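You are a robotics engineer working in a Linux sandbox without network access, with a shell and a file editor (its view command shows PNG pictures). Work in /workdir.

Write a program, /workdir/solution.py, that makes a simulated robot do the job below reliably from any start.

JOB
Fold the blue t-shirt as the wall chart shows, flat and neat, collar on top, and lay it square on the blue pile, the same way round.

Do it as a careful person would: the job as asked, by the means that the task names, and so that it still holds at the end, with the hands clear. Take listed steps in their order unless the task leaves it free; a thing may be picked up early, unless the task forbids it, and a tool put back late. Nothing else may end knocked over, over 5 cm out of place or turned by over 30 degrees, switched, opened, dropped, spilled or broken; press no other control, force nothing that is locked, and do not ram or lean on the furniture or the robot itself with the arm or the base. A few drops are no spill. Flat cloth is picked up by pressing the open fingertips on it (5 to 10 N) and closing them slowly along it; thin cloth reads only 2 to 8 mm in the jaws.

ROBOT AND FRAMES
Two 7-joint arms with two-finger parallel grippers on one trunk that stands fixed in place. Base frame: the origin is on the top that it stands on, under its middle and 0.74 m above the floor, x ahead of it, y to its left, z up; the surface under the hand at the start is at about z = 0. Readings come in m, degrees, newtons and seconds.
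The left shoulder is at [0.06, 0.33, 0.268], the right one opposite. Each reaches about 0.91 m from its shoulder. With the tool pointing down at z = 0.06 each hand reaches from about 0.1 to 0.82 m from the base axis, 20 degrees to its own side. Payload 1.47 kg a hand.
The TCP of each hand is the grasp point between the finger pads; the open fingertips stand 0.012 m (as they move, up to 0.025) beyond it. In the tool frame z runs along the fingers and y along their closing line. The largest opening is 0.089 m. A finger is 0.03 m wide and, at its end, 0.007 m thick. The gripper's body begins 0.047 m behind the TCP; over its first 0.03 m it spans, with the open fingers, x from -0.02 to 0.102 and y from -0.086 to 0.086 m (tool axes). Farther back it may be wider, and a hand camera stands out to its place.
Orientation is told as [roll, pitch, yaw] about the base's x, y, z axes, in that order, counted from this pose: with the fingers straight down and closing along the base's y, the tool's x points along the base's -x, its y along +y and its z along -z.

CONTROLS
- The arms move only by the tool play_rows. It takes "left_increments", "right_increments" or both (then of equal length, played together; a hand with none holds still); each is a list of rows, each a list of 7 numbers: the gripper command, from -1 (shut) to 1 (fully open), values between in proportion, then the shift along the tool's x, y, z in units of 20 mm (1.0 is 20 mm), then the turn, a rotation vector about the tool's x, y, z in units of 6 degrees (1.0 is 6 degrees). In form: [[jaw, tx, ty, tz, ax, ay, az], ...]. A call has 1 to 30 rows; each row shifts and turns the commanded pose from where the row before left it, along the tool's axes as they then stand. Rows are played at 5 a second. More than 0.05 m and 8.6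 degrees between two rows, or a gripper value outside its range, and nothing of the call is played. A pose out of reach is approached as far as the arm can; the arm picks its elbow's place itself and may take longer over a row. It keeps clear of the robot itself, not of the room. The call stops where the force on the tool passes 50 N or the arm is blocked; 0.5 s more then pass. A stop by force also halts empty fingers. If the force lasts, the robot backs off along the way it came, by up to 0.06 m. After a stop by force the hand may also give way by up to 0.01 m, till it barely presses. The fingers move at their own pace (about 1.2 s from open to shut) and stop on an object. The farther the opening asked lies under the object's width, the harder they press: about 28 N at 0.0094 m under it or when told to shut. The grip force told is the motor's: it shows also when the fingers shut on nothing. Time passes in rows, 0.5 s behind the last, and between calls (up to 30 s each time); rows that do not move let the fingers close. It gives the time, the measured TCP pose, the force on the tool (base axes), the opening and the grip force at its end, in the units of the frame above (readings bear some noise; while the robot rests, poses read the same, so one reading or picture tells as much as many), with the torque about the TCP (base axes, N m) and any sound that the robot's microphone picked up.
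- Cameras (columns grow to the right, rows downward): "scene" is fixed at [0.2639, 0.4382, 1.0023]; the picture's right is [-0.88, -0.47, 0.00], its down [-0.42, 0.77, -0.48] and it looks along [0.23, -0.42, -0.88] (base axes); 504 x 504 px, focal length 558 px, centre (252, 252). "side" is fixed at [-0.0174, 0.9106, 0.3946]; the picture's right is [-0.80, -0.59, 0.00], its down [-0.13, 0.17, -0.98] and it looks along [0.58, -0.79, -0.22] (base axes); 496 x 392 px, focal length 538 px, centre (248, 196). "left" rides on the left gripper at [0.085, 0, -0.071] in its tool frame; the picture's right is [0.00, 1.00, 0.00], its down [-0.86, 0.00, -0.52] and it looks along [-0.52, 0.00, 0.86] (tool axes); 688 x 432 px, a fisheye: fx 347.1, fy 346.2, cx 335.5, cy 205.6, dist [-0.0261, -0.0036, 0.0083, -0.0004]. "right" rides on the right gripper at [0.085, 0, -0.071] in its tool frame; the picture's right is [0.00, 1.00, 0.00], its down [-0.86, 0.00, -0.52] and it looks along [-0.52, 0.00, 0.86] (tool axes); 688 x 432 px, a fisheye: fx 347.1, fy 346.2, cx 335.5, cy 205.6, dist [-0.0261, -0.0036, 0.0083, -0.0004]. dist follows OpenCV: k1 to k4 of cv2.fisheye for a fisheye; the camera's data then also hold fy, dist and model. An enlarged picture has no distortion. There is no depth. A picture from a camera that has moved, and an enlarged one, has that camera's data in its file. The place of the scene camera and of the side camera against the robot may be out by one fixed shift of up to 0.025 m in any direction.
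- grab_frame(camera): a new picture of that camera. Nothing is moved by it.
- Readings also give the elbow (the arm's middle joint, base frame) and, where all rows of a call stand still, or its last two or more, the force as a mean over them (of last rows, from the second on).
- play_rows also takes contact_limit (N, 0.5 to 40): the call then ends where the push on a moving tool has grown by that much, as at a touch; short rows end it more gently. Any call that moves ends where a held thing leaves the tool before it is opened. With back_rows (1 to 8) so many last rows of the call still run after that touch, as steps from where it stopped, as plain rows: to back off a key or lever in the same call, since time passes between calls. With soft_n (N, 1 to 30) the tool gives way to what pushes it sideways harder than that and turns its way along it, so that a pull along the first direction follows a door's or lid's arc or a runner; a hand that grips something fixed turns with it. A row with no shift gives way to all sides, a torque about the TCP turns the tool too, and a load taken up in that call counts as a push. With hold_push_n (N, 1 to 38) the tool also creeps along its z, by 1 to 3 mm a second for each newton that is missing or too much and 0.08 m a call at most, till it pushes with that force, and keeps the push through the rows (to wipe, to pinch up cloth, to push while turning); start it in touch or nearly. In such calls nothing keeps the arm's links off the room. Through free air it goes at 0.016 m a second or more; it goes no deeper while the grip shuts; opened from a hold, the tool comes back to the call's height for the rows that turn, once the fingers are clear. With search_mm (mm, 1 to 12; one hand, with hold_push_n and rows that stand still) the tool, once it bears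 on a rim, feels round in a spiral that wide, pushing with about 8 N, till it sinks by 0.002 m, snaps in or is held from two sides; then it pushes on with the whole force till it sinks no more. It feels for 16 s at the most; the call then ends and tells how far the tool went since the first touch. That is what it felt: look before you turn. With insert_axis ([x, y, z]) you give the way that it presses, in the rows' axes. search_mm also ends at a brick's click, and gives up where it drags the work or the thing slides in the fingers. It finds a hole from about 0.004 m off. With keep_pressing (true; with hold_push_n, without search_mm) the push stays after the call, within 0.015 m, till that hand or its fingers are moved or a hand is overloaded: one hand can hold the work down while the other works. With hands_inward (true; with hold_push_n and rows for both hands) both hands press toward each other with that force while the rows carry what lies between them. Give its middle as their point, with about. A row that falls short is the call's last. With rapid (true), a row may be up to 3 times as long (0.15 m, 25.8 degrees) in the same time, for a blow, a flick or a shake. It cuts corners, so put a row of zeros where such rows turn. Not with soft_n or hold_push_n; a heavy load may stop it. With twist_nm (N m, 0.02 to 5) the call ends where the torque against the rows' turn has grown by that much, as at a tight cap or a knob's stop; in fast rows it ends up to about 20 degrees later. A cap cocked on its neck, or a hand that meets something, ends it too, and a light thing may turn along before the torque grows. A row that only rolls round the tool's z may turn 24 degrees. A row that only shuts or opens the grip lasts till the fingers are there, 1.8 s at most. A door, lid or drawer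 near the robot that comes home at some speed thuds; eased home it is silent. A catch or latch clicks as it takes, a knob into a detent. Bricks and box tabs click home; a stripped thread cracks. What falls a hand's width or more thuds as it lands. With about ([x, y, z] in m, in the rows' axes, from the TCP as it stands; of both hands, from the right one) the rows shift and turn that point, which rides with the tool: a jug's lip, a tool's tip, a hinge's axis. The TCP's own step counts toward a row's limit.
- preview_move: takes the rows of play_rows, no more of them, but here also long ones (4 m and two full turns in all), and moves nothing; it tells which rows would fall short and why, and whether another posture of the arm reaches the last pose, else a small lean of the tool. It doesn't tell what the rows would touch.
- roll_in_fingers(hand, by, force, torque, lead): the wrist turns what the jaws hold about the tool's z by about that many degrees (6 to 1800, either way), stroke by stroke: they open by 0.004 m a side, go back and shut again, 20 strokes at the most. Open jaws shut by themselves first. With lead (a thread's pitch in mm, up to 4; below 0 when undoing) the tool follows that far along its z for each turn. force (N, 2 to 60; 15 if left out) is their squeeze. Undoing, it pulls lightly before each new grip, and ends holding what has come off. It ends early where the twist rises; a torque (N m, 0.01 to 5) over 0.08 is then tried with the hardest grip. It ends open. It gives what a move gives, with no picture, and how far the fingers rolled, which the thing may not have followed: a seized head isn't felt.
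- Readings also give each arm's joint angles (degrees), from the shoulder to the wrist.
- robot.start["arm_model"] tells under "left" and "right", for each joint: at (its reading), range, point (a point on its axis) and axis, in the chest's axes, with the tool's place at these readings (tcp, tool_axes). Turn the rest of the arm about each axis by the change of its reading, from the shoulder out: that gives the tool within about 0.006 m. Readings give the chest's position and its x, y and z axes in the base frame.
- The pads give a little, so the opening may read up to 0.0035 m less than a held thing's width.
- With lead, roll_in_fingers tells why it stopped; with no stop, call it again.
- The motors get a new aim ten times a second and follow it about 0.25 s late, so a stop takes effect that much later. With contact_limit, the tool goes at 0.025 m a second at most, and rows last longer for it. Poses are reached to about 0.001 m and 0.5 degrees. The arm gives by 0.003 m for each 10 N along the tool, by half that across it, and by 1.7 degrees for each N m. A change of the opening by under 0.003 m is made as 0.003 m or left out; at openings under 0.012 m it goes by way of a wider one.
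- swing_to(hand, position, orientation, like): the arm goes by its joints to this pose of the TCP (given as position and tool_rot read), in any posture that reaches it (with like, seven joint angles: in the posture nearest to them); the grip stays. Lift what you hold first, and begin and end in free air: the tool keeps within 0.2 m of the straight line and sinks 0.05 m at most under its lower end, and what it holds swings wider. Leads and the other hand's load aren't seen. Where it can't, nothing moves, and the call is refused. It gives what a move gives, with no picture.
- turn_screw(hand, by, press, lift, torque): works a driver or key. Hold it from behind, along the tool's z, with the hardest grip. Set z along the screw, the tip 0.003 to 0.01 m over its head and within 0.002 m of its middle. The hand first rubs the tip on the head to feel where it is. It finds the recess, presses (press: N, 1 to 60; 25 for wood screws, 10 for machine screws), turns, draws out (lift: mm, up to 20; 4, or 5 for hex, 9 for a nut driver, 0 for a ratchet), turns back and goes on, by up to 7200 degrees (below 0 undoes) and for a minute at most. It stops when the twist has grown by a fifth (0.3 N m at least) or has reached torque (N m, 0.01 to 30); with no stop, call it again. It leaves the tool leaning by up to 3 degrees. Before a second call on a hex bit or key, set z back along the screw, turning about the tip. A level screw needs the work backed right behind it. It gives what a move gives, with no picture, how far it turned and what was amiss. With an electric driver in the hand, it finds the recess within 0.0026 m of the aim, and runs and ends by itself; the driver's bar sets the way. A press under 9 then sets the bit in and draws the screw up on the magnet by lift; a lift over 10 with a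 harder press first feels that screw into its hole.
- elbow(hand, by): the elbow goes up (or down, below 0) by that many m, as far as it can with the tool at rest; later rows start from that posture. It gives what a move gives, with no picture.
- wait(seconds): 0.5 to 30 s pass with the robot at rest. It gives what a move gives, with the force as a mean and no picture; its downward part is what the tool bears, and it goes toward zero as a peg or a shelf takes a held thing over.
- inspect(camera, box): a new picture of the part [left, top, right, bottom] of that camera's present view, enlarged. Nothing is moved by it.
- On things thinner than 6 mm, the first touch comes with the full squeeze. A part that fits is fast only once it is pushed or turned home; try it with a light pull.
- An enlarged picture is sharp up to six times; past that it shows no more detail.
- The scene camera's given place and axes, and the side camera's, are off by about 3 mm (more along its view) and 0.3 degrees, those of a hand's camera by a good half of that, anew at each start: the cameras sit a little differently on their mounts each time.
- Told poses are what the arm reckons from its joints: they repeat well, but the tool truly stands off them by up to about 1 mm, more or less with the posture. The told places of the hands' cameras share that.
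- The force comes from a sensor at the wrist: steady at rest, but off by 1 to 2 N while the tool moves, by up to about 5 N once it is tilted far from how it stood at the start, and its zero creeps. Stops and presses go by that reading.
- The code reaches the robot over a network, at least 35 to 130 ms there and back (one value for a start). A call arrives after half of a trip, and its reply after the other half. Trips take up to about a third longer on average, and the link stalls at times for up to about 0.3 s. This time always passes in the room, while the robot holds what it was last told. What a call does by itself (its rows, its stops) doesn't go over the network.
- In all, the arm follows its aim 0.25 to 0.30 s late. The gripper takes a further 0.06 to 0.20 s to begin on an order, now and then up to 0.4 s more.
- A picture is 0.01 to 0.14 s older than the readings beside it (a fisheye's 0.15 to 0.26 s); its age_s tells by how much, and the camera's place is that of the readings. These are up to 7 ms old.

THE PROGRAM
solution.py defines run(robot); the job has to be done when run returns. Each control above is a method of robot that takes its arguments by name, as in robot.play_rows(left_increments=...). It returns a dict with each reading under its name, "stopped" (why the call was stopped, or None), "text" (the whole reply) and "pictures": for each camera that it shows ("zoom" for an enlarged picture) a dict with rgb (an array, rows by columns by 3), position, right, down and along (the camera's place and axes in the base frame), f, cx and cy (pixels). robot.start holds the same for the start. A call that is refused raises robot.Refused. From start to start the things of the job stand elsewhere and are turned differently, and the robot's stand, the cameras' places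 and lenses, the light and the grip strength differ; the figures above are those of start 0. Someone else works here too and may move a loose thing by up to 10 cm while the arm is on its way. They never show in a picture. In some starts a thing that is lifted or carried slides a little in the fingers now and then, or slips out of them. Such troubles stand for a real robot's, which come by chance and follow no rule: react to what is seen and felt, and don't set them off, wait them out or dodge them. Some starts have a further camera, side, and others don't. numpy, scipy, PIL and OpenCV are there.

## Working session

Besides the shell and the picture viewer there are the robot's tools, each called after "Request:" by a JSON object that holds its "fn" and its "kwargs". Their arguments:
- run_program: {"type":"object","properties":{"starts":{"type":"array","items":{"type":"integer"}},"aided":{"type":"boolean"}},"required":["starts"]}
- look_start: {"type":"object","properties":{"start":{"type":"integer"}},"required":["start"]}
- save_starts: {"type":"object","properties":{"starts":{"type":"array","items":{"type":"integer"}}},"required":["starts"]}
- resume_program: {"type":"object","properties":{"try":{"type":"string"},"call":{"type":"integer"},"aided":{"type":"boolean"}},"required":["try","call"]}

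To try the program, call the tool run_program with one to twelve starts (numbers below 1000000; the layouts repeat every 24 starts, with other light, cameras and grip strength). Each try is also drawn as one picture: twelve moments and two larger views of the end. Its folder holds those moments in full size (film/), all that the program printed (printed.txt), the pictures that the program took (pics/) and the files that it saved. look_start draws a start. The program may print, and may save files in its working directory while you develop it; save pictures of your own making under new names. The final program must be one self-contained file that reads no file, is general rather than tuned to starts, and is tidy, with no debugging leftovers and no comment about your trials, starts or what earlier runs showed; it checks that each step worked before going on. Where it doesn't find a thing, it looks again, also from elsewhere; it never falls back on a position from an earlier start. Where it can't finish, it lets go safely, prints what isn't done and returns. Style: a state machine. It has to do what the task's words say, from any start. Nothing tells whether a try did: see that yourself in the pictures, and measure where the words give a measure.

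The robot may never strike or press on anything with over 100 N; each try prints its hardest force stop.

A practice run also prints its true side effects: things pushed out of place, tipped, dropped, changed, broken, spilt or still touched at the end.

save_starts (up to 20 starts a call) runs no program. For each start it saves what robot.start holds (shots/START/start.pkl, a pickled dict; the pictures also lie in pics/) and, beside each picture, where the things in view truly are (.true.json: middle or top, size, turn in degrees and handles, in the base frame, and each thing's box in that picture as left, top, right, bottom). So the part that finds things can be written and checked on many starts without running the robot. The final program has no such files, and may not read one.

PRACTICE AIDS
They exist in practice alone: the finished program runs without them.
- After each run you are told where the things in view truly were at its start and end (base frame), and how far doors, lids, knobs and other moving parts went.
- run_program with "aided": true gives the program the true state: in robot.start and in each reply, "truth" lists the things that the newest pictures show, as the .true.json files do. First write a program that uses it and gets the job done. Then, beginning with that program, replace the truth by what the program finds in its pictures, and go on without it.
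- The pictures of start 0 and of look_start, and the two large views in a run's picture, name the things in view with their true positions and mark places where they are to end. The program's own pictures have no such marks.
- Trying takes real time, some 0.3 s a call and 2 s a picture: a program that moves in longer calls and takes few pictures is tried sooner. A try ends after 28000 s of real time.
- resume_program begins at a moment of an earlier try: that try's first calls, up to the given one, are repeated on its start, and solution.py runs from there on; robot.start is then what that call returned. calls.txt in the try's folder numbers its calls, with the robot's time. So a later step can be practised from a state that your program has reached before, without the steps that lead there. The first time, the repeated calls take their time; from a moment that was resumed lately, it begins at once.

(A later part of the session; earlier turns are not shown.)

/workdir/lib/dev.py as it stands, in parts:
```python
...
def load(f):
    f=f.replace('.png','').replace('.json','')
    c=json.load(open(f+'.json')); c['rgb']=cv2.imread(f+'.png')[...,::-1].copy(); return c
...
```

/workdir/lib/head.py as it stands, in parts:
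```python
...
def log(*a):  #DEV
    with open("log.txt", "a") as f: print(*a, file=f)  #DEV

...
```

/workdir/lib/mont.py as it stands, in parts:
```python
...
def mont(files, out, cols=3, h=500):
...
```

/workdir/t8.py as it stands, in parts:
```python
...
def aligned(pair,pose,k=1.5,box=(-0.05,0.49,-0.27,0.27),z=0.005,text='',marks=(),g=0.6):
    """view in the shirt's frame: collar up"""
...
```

View /workdir/v/a.png

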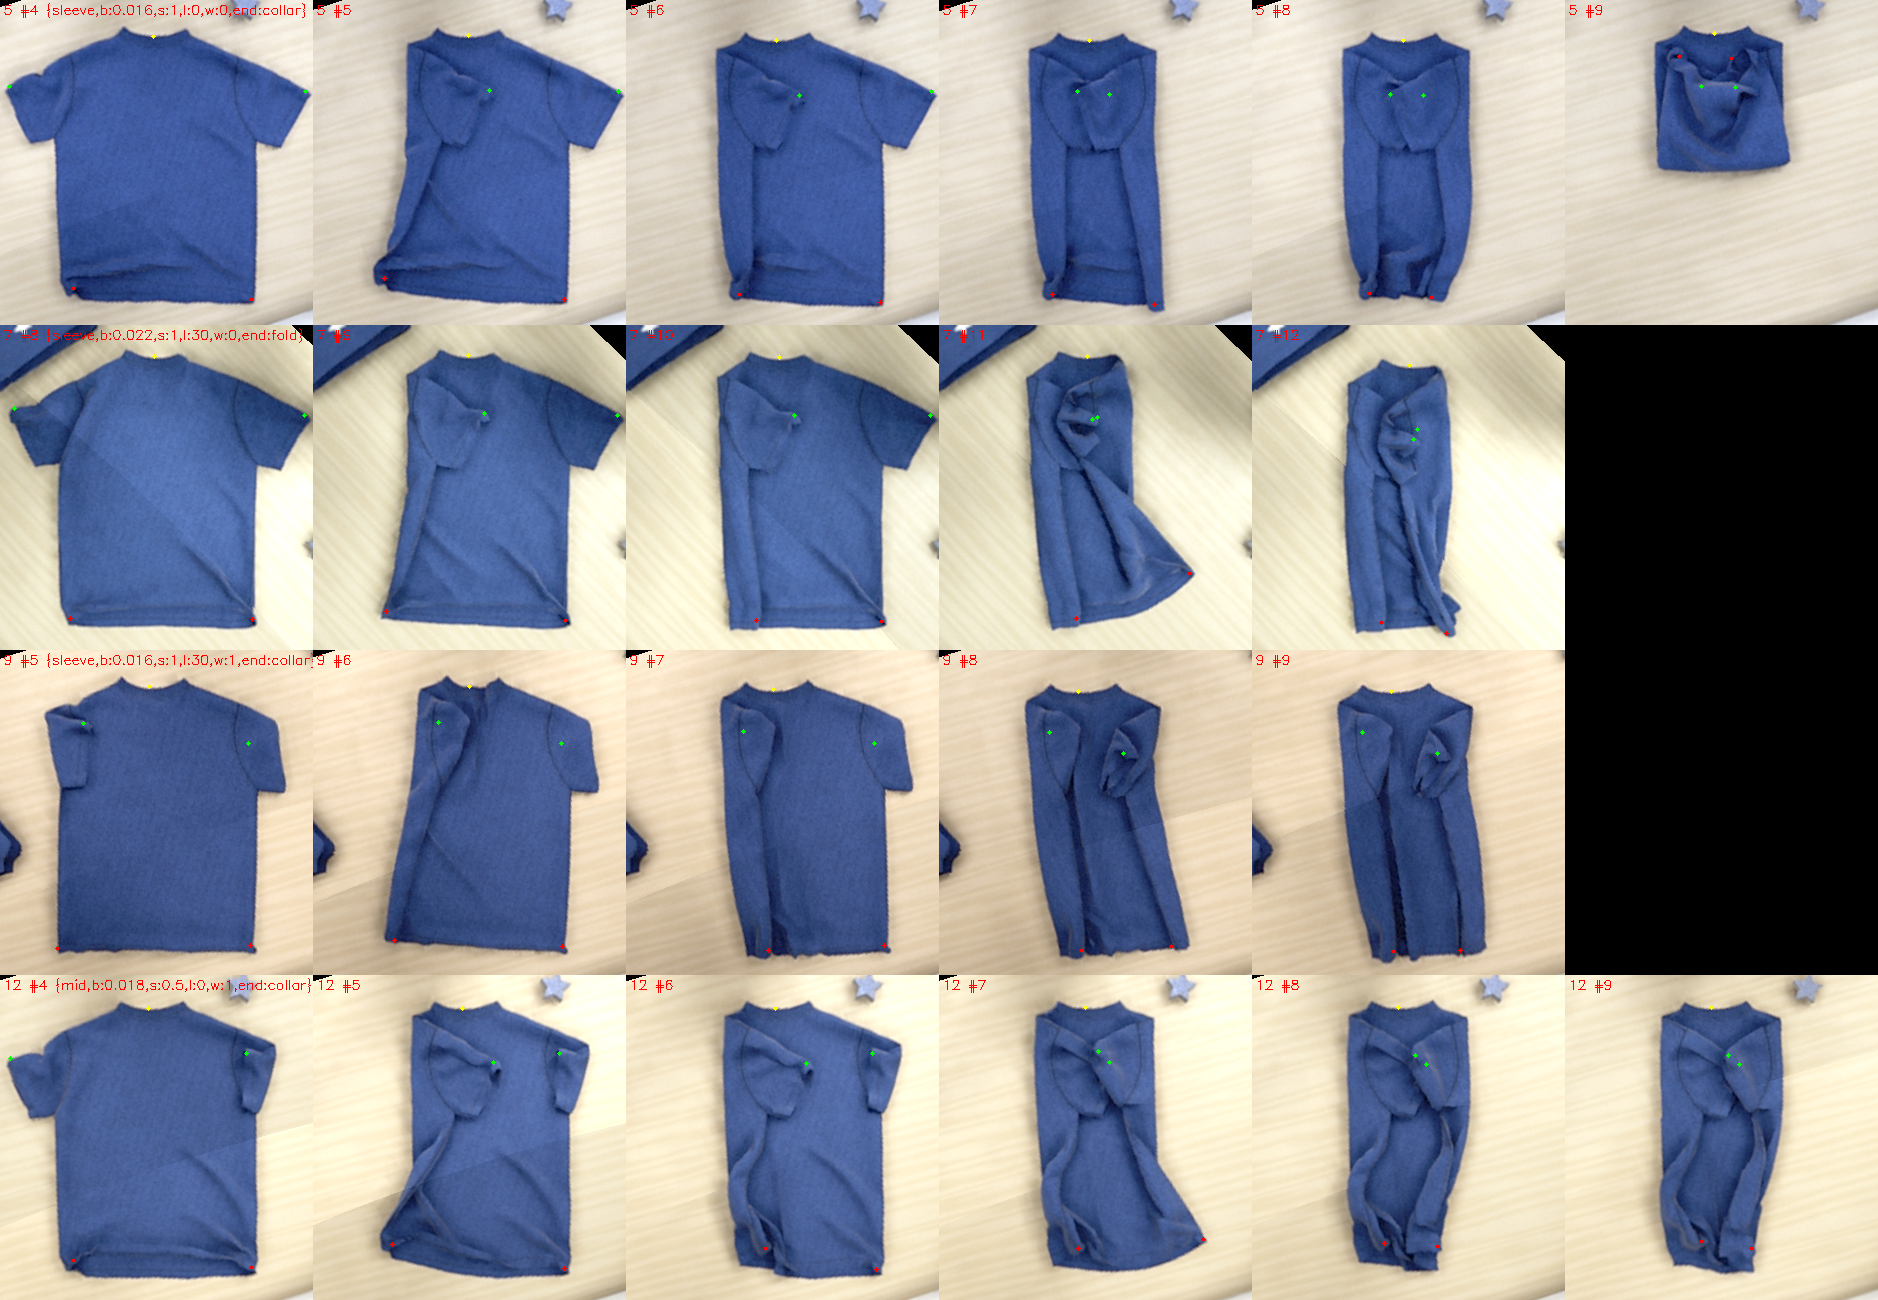

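View /workdir/v/b.png

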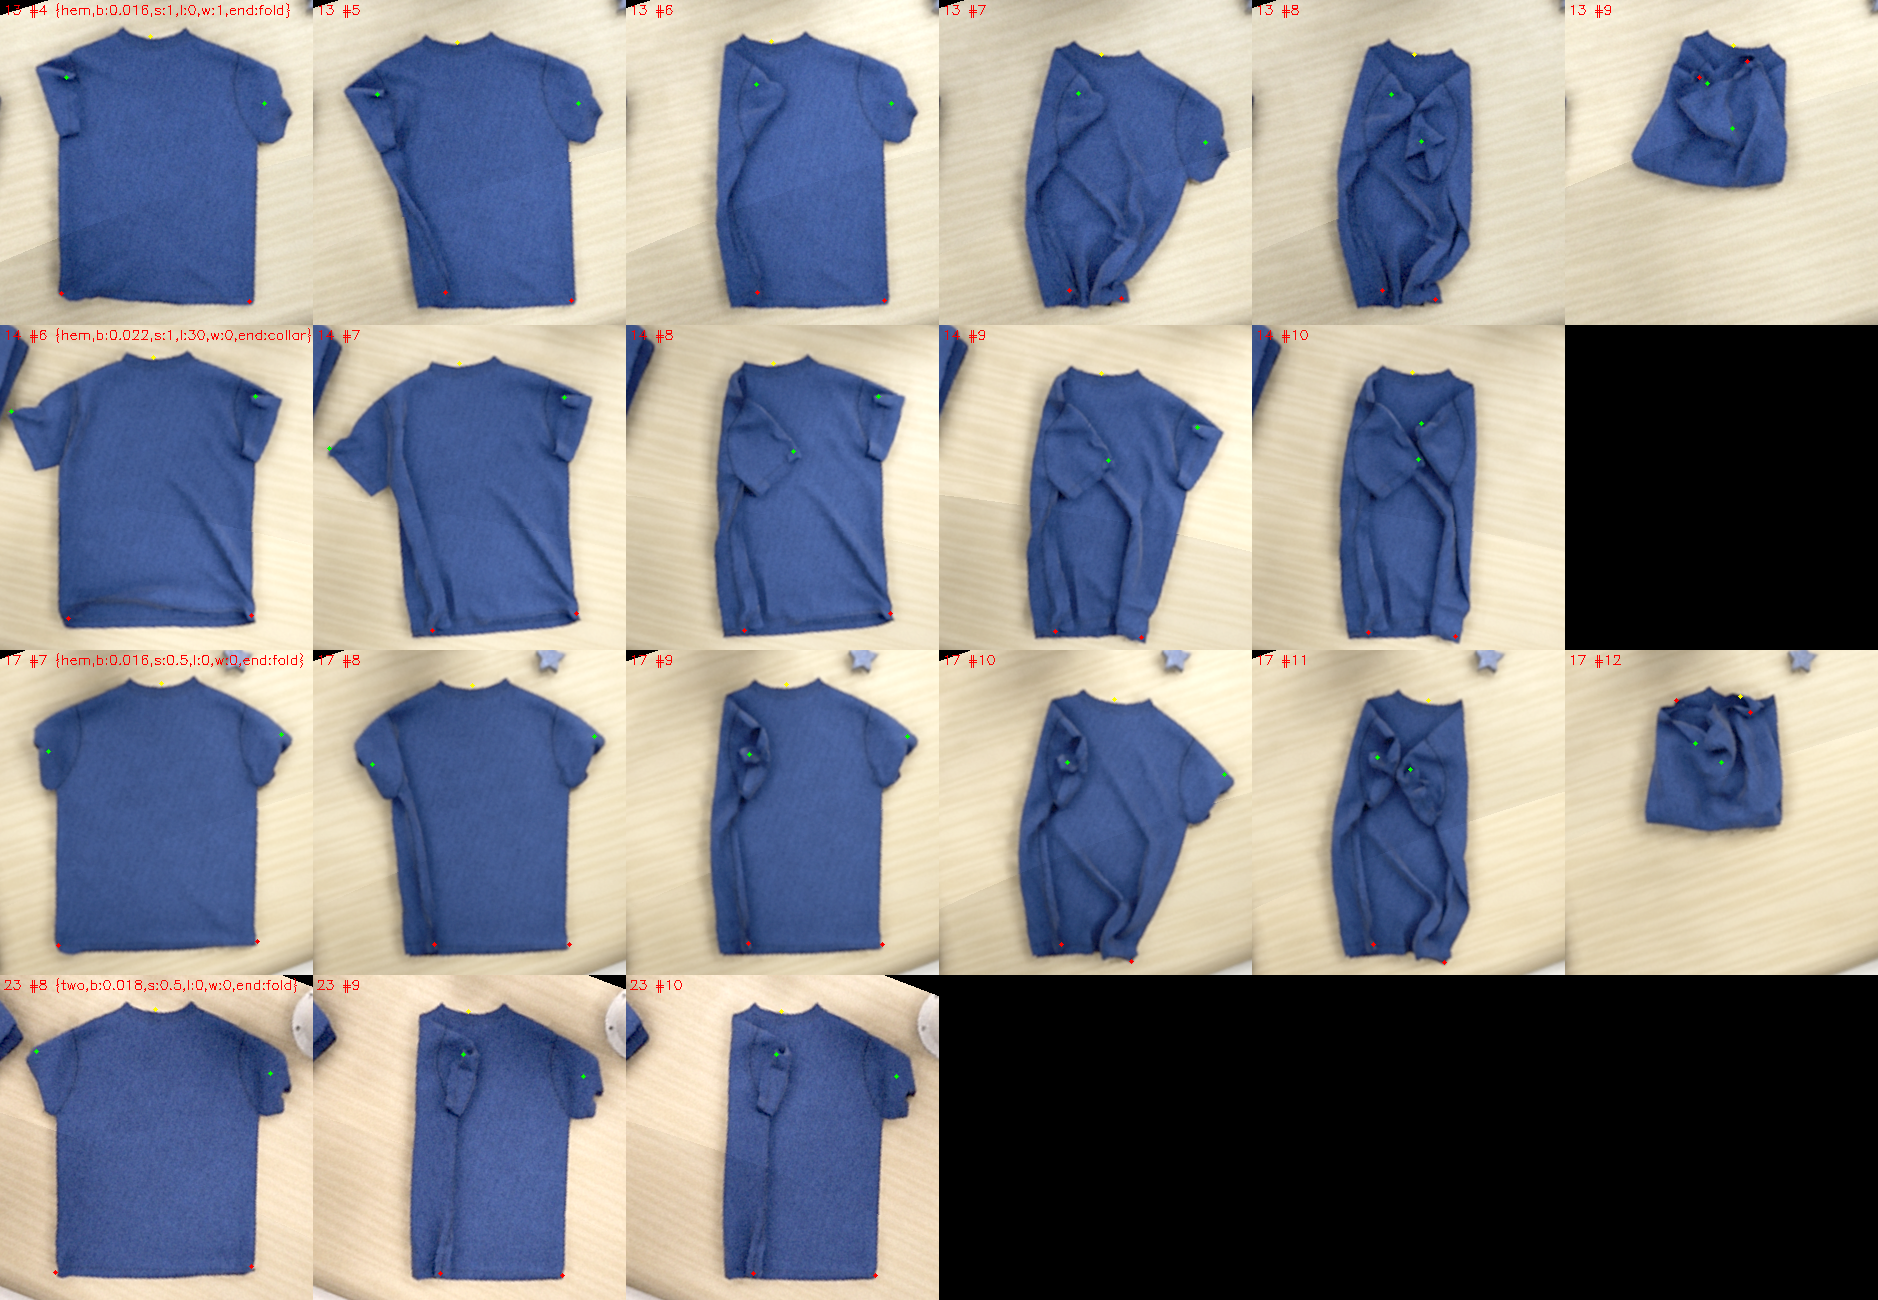

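```bash
cd /workdir; for s in 7 14; do tail -5 runs/011_start$s/log.txt | cut -c1-200; done; for s in 3 6 9 23; do echo == $s; grep -B3 SLIPPED runs/011_start$s/log.txt | cut -c1-260; done; grep -E "^(PACK|END)" runs/011_start18/log.txt | cut -c1-1200
```

```text
           ~~~~~~~~~~~~^^
Refused: it found no way there; nothing moved

           ~~~~~~~~~~~~^^
Refused: it found no way there; nothing moved

== 3
   short 0.007 [array([136., -32., -75., 116., -36.,  62., 105.]), array([  9.,  -4.,   6., 112.,  14.,  77., -20.])]
#169 [2435s t=321.9] lay  | l [ 0.218 -0.16   0.084] [31 30  1] F[5.3, -11.5, -1.5] w7.0 | r [ 0.272 -0.276  0.068] [31 -6 21] F[-5.1, 12.5, 1.6] w6.7
   short 0.0297 [array([135.,  28., -55., 122., -12.,  40., 124.]), array([ 17., -35., -27., 172.,   7.,  49., -41.])]
SLIPPED a hand did not get where it should
== 6
#11 [92s t=16.3] pinch  | l [0.358 0.19  0.007] [-59   1   0] F[-0.6, -0.6, 7.1] w0.8 | r [ 0.3   -0.24   0.379] [0 0 0] F[0.3, 0.2, 0.0] w88.8
#12 [123s t=17.8] lift stopped in row 5 (left hand): the held thing left the tool; the comman | l [0.39  0.209 0.109] [-54   0   0] F[0.0, 0.0, 0.0] w0.0 | r [ 0.3   -0.24   0.379] [0 0 0] F[0.0, 0.0, -0.1] w88.8
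   short 0.5511 [array([ -2., -16.,  22., 149.,   9.,  46., -41.])]
SLIPPED a hand did not get where it should
== 9
#131 [1646s t=231.5] down  | l [0.27 0.24 0.38] [0 0 0] F[0.2, 0.5, -0.6] w88.8 | r [0.658 0.174 0.01 ] [167  24  -6] F[0.3, 0.0, 2.5] w39.6
#132 [1672s t=233.4] pinch  | l [0.27 0.24 0.38] [0 0 0] F[0.2, 0.4, -0.6] w88.8 | r [0.655 0.157 0.01 ] [167  25  -5] F[0.5, 1.7, 4.4] w0.7
#133 [1700s t=235.5] side stopped in row 7 (right hand): the held thing left the tool; the comma | l [0.27 0.24 0.38] [0 0 0] F[0.2, 0.3, -0.7] w88.8 | r [0.635 0.075 0.008] [167   7  29] F[0.5, 0.0, 0.5] w0.0
SLIPPED a hand did not get where it should
== 23
#86 [1258s t=155.1] pinch  | l [0.139 0.056 0.004] [-11   0   0] F[0.4, 0.0, 6.7] w4.4 | r [ 0.5   -0.008  0.003] [169   0   0] F[0.3, -0.6, 6.8] w6.1
#87 [1279s t=156.1] lift stopped in row 1 (left hand): the arm was blocked (arm near the robot' | l [0.139 0.056 0.004] [-11   0   0] F[-0.5, 0.8, 2.6] w4.0 | r [ 0.5   -0.008  0.004] [169   0   0] F[0.3, -0.6, 2.7] w5.7
   short 0.4082 [array([  1., -46.,  87., 160.,  69.,  50.,  16.]), array([  52.,   31.,  -17.,  111.,   14.,   39., -143.])]
SLIPPED a hand did not get where it should
--
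#143 [2001s t=257.9] spin  | l [0.269 0.24  0.379] [-4  0  0] F[-1.1, 0.6, 0.6] w88.8 | r [ 0.301 -0.24   0.381] [-38   0   0] F[0.3, -0.6, -0.2] w88.4
#144 [2007s t=262.4] over stopped in row 16 (left hand): the arm was blocked (arm near the other | l [0.466 0.343 0.099] [20  0  0] F[-0.1, 0.8, 1.0] w39.9 | r [0.18  0.278 0.097] [19  0 -1] F[0.5, -0.9, -2.0] w39.9
   short 0.0742 [array([ 36.,  -4., -37., 139.,  -3.,  45.,  20.]), array([-67., -46., 131.,  83.,  36.,  68.,  40.])]
SLIPPED a hand did not get where it should
PACK [{'name': 'blue t-shirt', 'centre': [0.311, 0.082, 0.013], 'corners': [[0.181, 0.145, 0.007], [0.236, -0.04, 0.012], [0.434, 0.022, 0.013], [0.371, 0.201, 0.017]], 'top_z': 0.052, 'own_corners': [[0.195, 0.101, 0.011], [0.236, 0.014, 0.02], [0.291, 0.006, 0.014], [0.287, 0.044, 0.02]], 'lies_open': 0.3, 'neck': [0.197, 0.048, 0.002]}]
PACK [{'name': 'blue t-shirt', 'centre': [0.311, 0.082, 0.013], 'corners': [[0.181, 0.145, 0.007], [0.236, -0.04, 0.012], [0.434, 0.022, 0.013], [0.371, 0.201, 0.017]], 'top_z': 0.052, 'own_corners': [[0.195, 0.101, 0.011], [0.236, 0.014, 0.02], [0.291, 0.006, 0.014], [0.287, 0.044, 0.02]], 'lies_open': 0.3, 'neck': [0.197, 0.048, 0.002]}]
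END [{'name': 'blue t-shirt', 'centre': [0.275, -0.258, 0.051], 'corners': [[0.177, -0.185, 0.059], [0.179, -0.371, 0.061], [0.396, -0.352, 0.034], [0.348, -0.118, 0.008]], 'top_z': 0.082, 'own_corners': [[0.33, -0.167, 0.029], [0.317, -0.349, 0.058], [0.324, -0.32, 0.043], [0.367, -0.173, 0.031]], 'lies_open': 0.34, 'neck': [0.397, -0.264, 0.024]}] [{'name': 'folded blue t-shirt', 'centre': [0.273, -0.269, 0.031], 'size': [0.189, 0.229, 0.021], 'yaw': -84.0, 'tilt': 0, 'foot_top_z': [0.021, 0.042]}, {'name': 'folded blue t-shirt', 'centre': [0.285, -0.26, 0.01], 'size': [0.189, 0.229, 0.021], 'yaw': -87.0, 'tilt': 0, 'foot_top_z': [-0.002, 0.022]}]
```

```bash
cd /workdir; sed -n '/^FOLD/,$p' runs/011_start18/log.txt | grep -vE "^(PACK|END|LOOK)" | cut -c1-200 | head -90; ls runs/011_start18/pics | grep png | tail -22 | tr '\n' ' '
```

```text
FOLD side2 ['left', 'right'] [[0.021, 0.14], [0.346, 0.171]] [[0.017, 0.054], [0.346, 0.022]] 0.039290790172851954 [[-172.0, 0.0, -0.0], [-172.0, 0.0, -0.0]] [[8.0, 0.0, 0.0], [8.0, 0.0, 0.0]]
#82 [1217s t=158.1] level  | l [0.27  0.239 0.38 ] [0 0 0] F[-1.0, -0.2, 0.1] w88.8 | r [ 0.301 -0.241  0.38 ] [0 0 0] F[-0.1, 0.0, -0.2] w88.8
#83 [1221s t=160.3] spin  | l [0.27  0.239 0.38 ] [-166    0    0] F[-0.6, -0.3, -0.2] w88.8 | r [ 0.301 -0.241  0.38 ] [-17   0   0] F[0.1, -0.2, 0.1] w88.8
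#84 [1231s t=163.8] over  | l [ 0.624 -0.008  0.025] [-172    0    0] F[-0.5, 0.1, -0.2] w40.3 | r [ 0.307 -0.098  0.025] [8 0 0] F[0.2, 0.1, 0.2] w40.1
#85 [1245s t=165.0] down  | l [ 0.623 -0.011  0.004] [-172    0    0] F[-0.6, -0.1, 0.2] w40.3 | r [ 0.308 -0.099  0.004] [8 0 0] F[-0.1, 0.2, 1.5] w40.1
#86 [1278s t=166.9] pinch  | l [0.621 0.007 0.002] [-172    0    0] F[-0.2, -1.0, 5.0] w3.1 | r [ 0.307 -0.079  0.004] [8 0 0] F[-0.1, -2.0, 6.8] w4.3
#87 [1323s t=169.1] side2  | l [0.607 0.096 0.008] [-172    0    0] F[-0.3, -0.4, 0.7] w3.1 | r [0.277 0.067 0.01 ] [8 0 0] F[0.5, -0.7, 2.1] w2.4
#89 [1359s t=170.5] open  | l [0.606 0.096 0.008] [-172    0    0] F[-0.1, 0.2, 0.2] w28.1 | r [0.277 0.067 0.009] [8 0 0] F[-0.1, 0.0, 0.5] w27.6
#90 [1386s t=171.9] away  | l [0.603 0.121 0.097] [-172    0    0] F[-0.4, -0.1, 0.2] w28.1 | r [0.273 0.092 0.098] [8 0 0] F[-0.1, 0.1, 0.2] w27.6
#92 [1394s t=174.9] rest  | l [0.27  0.241 0.379] [-174    0    0] F[-0.3, -0.1, 0.0] w88.8 | r [ 0.3   -0.239  0.381] [-34   0   0] F[-0.2, 0.1, -0.1] w88.8
#93 [1398s t=177.3] spin  | l [0.27 0.24 0.38] [0 0 0] F[-0.5, -0.2, -0.1] w88.8 | r [ 0.3   -0.239  0.381] [0 0 0] F[0.1, 0.1, -0.3] w88.8
#94 [1400s t=179.1] look  | l [0.387 0.111 0.433] [ 0 36  0] F[-0.7, 0.9, 1.1] w88.8 | r [ 0.3   -0.239  0.381] [0 0 0] F[0.0, 0.0, -0.1] w88.8
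#96 [1403s t=180.7] look  | l [0.33  0.113 0.453] [0 8 0] F[-0.4, 0.0, -0.1] w88.8 | r [ 0.3   -0.239  0.381] [0 0 0] F[0.1, 0.0, 0.0] w88.8
FOLD side2 ['left', 'right'] [[0.018, -0.142], [0.329, -0.226]] [[0.017, -0.054], [0.329, 0.033]] 0.018717333344666576 [[11.0, 0.0, 0.0], [11.0, 0.0, 0.0]] [[11.0, 0.0, 0.0], [11.0, 0.0, 0.0]]
#98 [1407s t=182.5] level  | l [0.269 0.239 0.38 ] [0 0 0] F[-0.5, -0.1, -0.3] w88.8 | r [ 0.3   -0.239  0.381] [0 0 0] F[0.2, -0.1, -0.1] w88.8
#99 [1408s t=183.5] spin  | l [0.269 0.24  0.381] [-7  0  0] F[-0.4, 0.3, -0.1] w88.8 | r [ 0.3   -0.239  0.381] [-42   0   0] F[0.2, 0.0, -0.4] w88.8
#100 [1413s t=187.4] over  | l [0.569 0.306 0.025] [11  0  0] F[-0.3, 0.2, -0.2] w39.6 | r [0.243 0.334 0.026] [11  0  0] F[0.1, 0.3, -0.1] w39.6
#101 [1419s t=188.4] down  | l [0.568 0.308 0.004] [11  0  0] F[-0.2, 0.0, -0.2] w39.6 | r [0.247 0.335 0.004] [11  0  0] F[-0.3, -0.1, 0.1] w39.6
#102 [1438s t=190.2] pinch  | l [0.573 0.289 0.002] [11  0  0] F[-1.0, 1.8, 6.3] w3.1 | r [0.251 0.316 0.002] [11  0  0] F[-0.3, 1.3, 4.8] w2.4
#103 [1475s t=193.4] side2  | l [0.587 0.2   0.008] [11  0  0] F[-0.3, 0.4, 0.8] w1.9 | r [0.297 0.058 0.009] [11  0  0] F[-0.1, 1.2, 2.0] w2.4
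#105 [1502s t=194.7] open  | l [0.587 0.2   0.007] [11  0  0] F[-0.5, -0.2, 0.4] w28.1 | r [0.297 0.058 0.008] [11  0  0] F[-0.1, 0.5, 1.7] w28.3
#106 [1528s t=196.2] away  | l [0.591 0.175 0.097] [11  0  0] F[-0.2, 0.1, -0.1] w28.1 | r [0.301 0.033 0.096] [11  0  0] F[0.1, 0.1, 0.0] w28.3
#108 [1535s t=198.9] rest  | l [0.27  0.239 0.38 ] [4 0 0] F[-0.3, 0.1, 0.2] w88.8 | r [ 0.3   -0.239  0.381] [-25   0   0] F[0.1, 0.2, -0.1] w88.3
#109 [1538s t=199.8] spin  | l [0.27 0.24 0.38] [0 0 0] F[-0.2, 0.1, -0.2] w88.8 | r [ 0.301 -0.24   0.38 ] [0 0 0] F[0.1, 0.1, 0.2] w88.3
POSTURE right [-84.8, 58.6, 147.4, 118.3, -29.5, 112.7, 64.6]
#110 [1545s t=203.9] swing_to  | l [0.27 0.24 0.38] [0 0 0] F[-0.3, 0.1, -0.3] w88.8 | r [ 0.301 -0.24   0.381] [0 0 0] F[0.0, 0.1, -0.2] w88.3
#111 [1548s t=205.7] look  | l [0.387 0.112 0.432] [ 0 36  0] F[-0.2, 1.1, 0.8] w88.8 | r [ 0.301 -0.239  0.38 ] [0 0 0] F[0.0, 0.0, -0.2] w88.3
#113 [1552s t=207.3] look  | l [0.33  0.112 0.453] [0 8 0] F[-0.2, 0.3, 0.2] w88.8 | r [ 0.301 -0.239  0.38 ] [0 0 0] F[0.0, 0.1, -0.1] w88.3
MEASURE [0.431 0.197] 3.6987936317661365 [0.442 0.199]
FOLD hem ['left', 'right'] [[0.018, 0.065], [0.018, -0.065]] [[0.401, 0.065], [0.401, -0.065]] 0.0391970305253904 [[104.0, 0.0, 0.0], [104.0, 0.0, 0.0]] [[-76.0, 0.0, 0.0], [-76.0, 0.0, 0.0]]
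#115 [1556s t=209.1] level  | l [0.269 0.24  0.38 ] [1 0 0] F[-0.5, -0.2, -0.2] w88.8 | r [ 0.301 -0.239  0.38 ] [0 0 0] F[-0.2, 0.3, 0.1] w88.3
#116 [1557s t=210.7] spin  | l [0.269 0.239 0.381] [93  0  0] F[-0.5, 0.2, 0.0] w88.8 | r [ 0.301 -0.24   0.38 ] [-93   0   0] F[0.0, 0.4, 0.0] w88.3
#117 [1569s t=214.9] over  | l [0.605 0.222 0.026] [104   0   0] F[-0.7, 0.0, 0.0] w39.6 | r [0.635 0.098 0.028] [-76   0   0] F[-0.6, 0.0, -0.1] w40.3
#118 [1579s t=216.1] down  | l [0.605 0.221 0.004] [104   0   0] F[-1.0, 0.1, 1.7] w40.1 | r [0.636 0.095 0.005] [-76   0   0] F[-0.6, 0.4, 2.9] w40.3
#119 [1606s t=217.9] pinch  | l [0.588 0.217 0.005] [104   0   0] F[0.3, 1.6, 6.0] w3.1 | r [0.619 0.091 0.005] [-76   0   0] F[0.4, 0.3, 5.5] w1.9
#120 [1703s t=223.2] hem  | l [0.211 0.122 0.017] [104   0   0] F[-0.2, 0.1, 0.7] w3.1 | r [ 0.244 -0.003  0.014] [-76   0   0] F[0.2, 0.1, -0.1] w1.7
   short 0.0041 [array([  6., -27.,  60., 169.,  45.,  35., 127.]), array([ 13.,   7.,  46., 148., -10.,  28., 144.])]
#122 [1731s t=224.6] open  | l [0.211 0.122 0.017] [104   0   0] F[-0.5, 0.1, 0.0] w28.3 | r [ 0.244 -0.003  0.014] [-76   0   0] F[0.0, -0.4, 0.0] w27.6
#123 [1752s t=226.3] away  | l [0.186 0.116 0.105] [104   0   0] F[-1.0, 0.1, -0.3] w28.3 | r [ 0.218 -0.009  0.103] [-76   0   0] F[-0.1, 0.2, 0.0] w27.6
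#125 [1757s t=228.7] rest  | l [0.272 0.239 0.38 ] [140   0   0] F[-0.8, -0.3, -0.4] w88.3 | r [ 0.3   -0.241  0.379] [-119    0    0] F[-0.1, -0.1, 0.2] w88.8
#126 [1760s t=230.8] spin  | l [0.273 0.238 0.38 ] [0 0 0] F[-0.8, 0.2, -0.1] w88.3 | r [ 0.3   -0.24   0.379] [0 0 0] F[0.0, 0.2, -0.1] w88.8
#127 [1763s t=232.8] look  | l [0.286 0.078 0.432] [ 0 36  0] F[-0.4, 0.9, 0.7] w88.3 | r [ 0.3   -0.24   0.379] [0 0 0] F[0.0, 0.2, 0.1] w88.8
#129 [1767s t=234.4] look  | l [0.228 0.078 0.454] [0 8 0] F[-0.6, 0.4, 0.2] w88.3 | r [ 0.3   -0.24   0.379] [0 0 0] F[-0.2, 0.1, 0.1] w88.8
MEASURE [0.229 0.195] 5.769451361868676 [0.234 0.196]
TURN collar [  0.338  -0.258 187.06 ] -0.0314251558084788 [[16.0, -17.0, -20.0], [7.0, 2.0, -14.0]] [[16.0, -4.0, 13.0], [7.0, -2.0, 14.0]]
MEASURE [0.229 0.195] 5.769451361868676 [0.234 0.196]
TURN fold [ 0.186 -0.277  7.06 ] 0.031476388175739584 [[106.0, 0.0, 0.0], [82.0, 0.0, 0.0]] [[-74.0, 0.0, 0.0], [-83.0, -22.0, 2.0]]
#131 [1771s t=236.2] level  | l [0.269 0.24  0.378] [0 0 0] F[-0.7, -0.1, 0.0] w88.3 | r [ 0.3   -0.24   0.379] [0 0 0] F[0.0, 0.0, -0.1] w88.8
#132 [1774s t=237.9] spin  | l [0.269 0.24  0.379] [111   0   0] F[-0.6, 0.1, 0.2] w88.3 | r [ 0.3  -0.24  0.38] [-101    0    0] F[0.0, -0.2, 0.1] w88.8
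#133 [1784s t=240.9] over  | l [0.392 0.175 0.03 ] [106   0   0] F[-0.7, -0.1, 0.2] w55.7 | r [0.427 0.052 0.028] [-74   0   0] F[-0.2, 0.2, 0.3] w54.7
#134 [1802s t=241.9] down  | l [0.394 0.176 0.008] [106   0   0] F[-0.6, 0.5, 1.9] w55.7 | r [0.43  0.051 0.008] [-74   0   0] F[-0.8, -0.1, 1.3] w54.7
#135 [1848s t=244.0] pinch  | l [0.37  0.168 0.009] [106   1   0] F[1.1, 1.3, 6.5] w4.1 | r [0.406 0.046 0.009] [-74   0   0] F[0.8, 0.8, 7.5] w4.8
#136 [2027s t=248.7] lift  | l [ 0.408 -0.183  0.26 ] [97 -1  0] F[-0.5, -0.5, -0.2] w3.1 | r [ 0.424 -0.314  0.26 ] [-83   0   0] F[-0.1, 0.7, -0.1] w4.8
   short 0.0044 [array([ 31.,  37.,  41.,  64., -23.,  87., 164.]), array([  1., -22.,   1., 129.,   0.,  73.,  85.])]
#138 [2129s t=252.0] lay  | l [ 0.178 -0.213  0.058] [82  0  0] F[-0.5, 0.0, 0.2] w2.9 | r [ 0.194 -0.341  0.06 ] [-83 -22   2] F[0.8, 0.6, 1.6] w4.3
#140 [2150s t=253.4] open  | l [ 0.178 -0.213  0.058] [82  0  0] F[-0.5, 0.2, 0.1] w28.1 | r [ 0.194 -0.341  0.06 ] [-83 -22   2] F[-0.5, 0.4, 1.6] w28.1
#141 [2158s t=254.6] away  | l [ 0.153 -0.216  0.077] [82  0  0] F[-0.5, 0.1, -0.1] w28.1 | r [ 0.18  -0.345  0.09 ] [-83 -22   2] F[0.2, 0.6, 0.4] w28.3
   short 0.0701 [array([ 55.,  27.,  28., 106., -16.,  51., 173.]), array([ -3., -45.,  -4., 172.,  -3.,  75.,  79.])]
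#143 [2169s t=258.0] rest  | l [0.268 0.241 0.379] [139   0   0] F[-0.6, 0.0, -0.1] w88.8 | r [ 0.301 -0.239  0.38 ] [-56   0   0] F[-0.2, 0.3, 0.1] w88.8
#144 [2171s t=260.0] spin  | l [0.268 0.241 0.379] [0 0 0] F[-0.3, -0.1, 0.2] w88.8 | r [ 0.301 -0.24   0.38 ] [0 0 0] F[0.0, 0.1, 0.0] w88.8
#145 [2173s t=261.8] look  | l [0.268 0.241 0.379] [0 0 0] F[-0.6, -0.1, 0.3] w88.8 | r [ 0.257 -0.266  0.292] [ 0 36  0] F[0.1, -0.5, -1.7] w88.8
#147 [2176s t=263.4] look  | l [0.268 0.241 0.379] [0 0 0] F[-0.6, -0.1, 0.4] w88.8 | r [ 0.198 -0.267  0.314] [0 8 0] F[0.1, -0.1, -0.2] w88.8
065_left.png 083_left.png 085_left.png 102_left.png 104_left.png 112_left.png 115_left.png 120_left.png 122_left.png 130_left.png 133_left.png 139_left.png 141_left.png 150_left.png 153_left.png 157_left.png 159_left.png 168_side.png 170_left.png 173_left.png 177_right.png 180_right.png 
```

```bash
cd /workdir; cat > t9.py <<'E'
from t8 import *
ims=[]
for s in (18,3,5,13,17,12):
    run=f'011_start{s}'
    fs=sorted(glob.glob(f'runs/{run}/pics/*_right.json'))
    pile=np.array(re.findall(r'pile \[([^\]]*)\]',open(f'runs/{run}/log.txt').read())[0].split(),float)
    if len(fs)>2 and json.load(open(fs[-1]))['position'][2]>0.3 and s!=3: ims.append(aligned(fs[-2:],pile,k=2,box=(-0.2,0.2,-0.2,0.2),z=0.055,text=str(s)))
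    sd=sorted(glob.glob(f'runs/{run}/pics/*_side.png'))
    if len(sd)>1: ims.append(cv2.imread(sd[-1]))
for n in ('157_left','159_left','150_left','153_left'): pass
mont(ims,'v/a.png',5,400)
E
python3 t9.py
```

```text
(no output)
```

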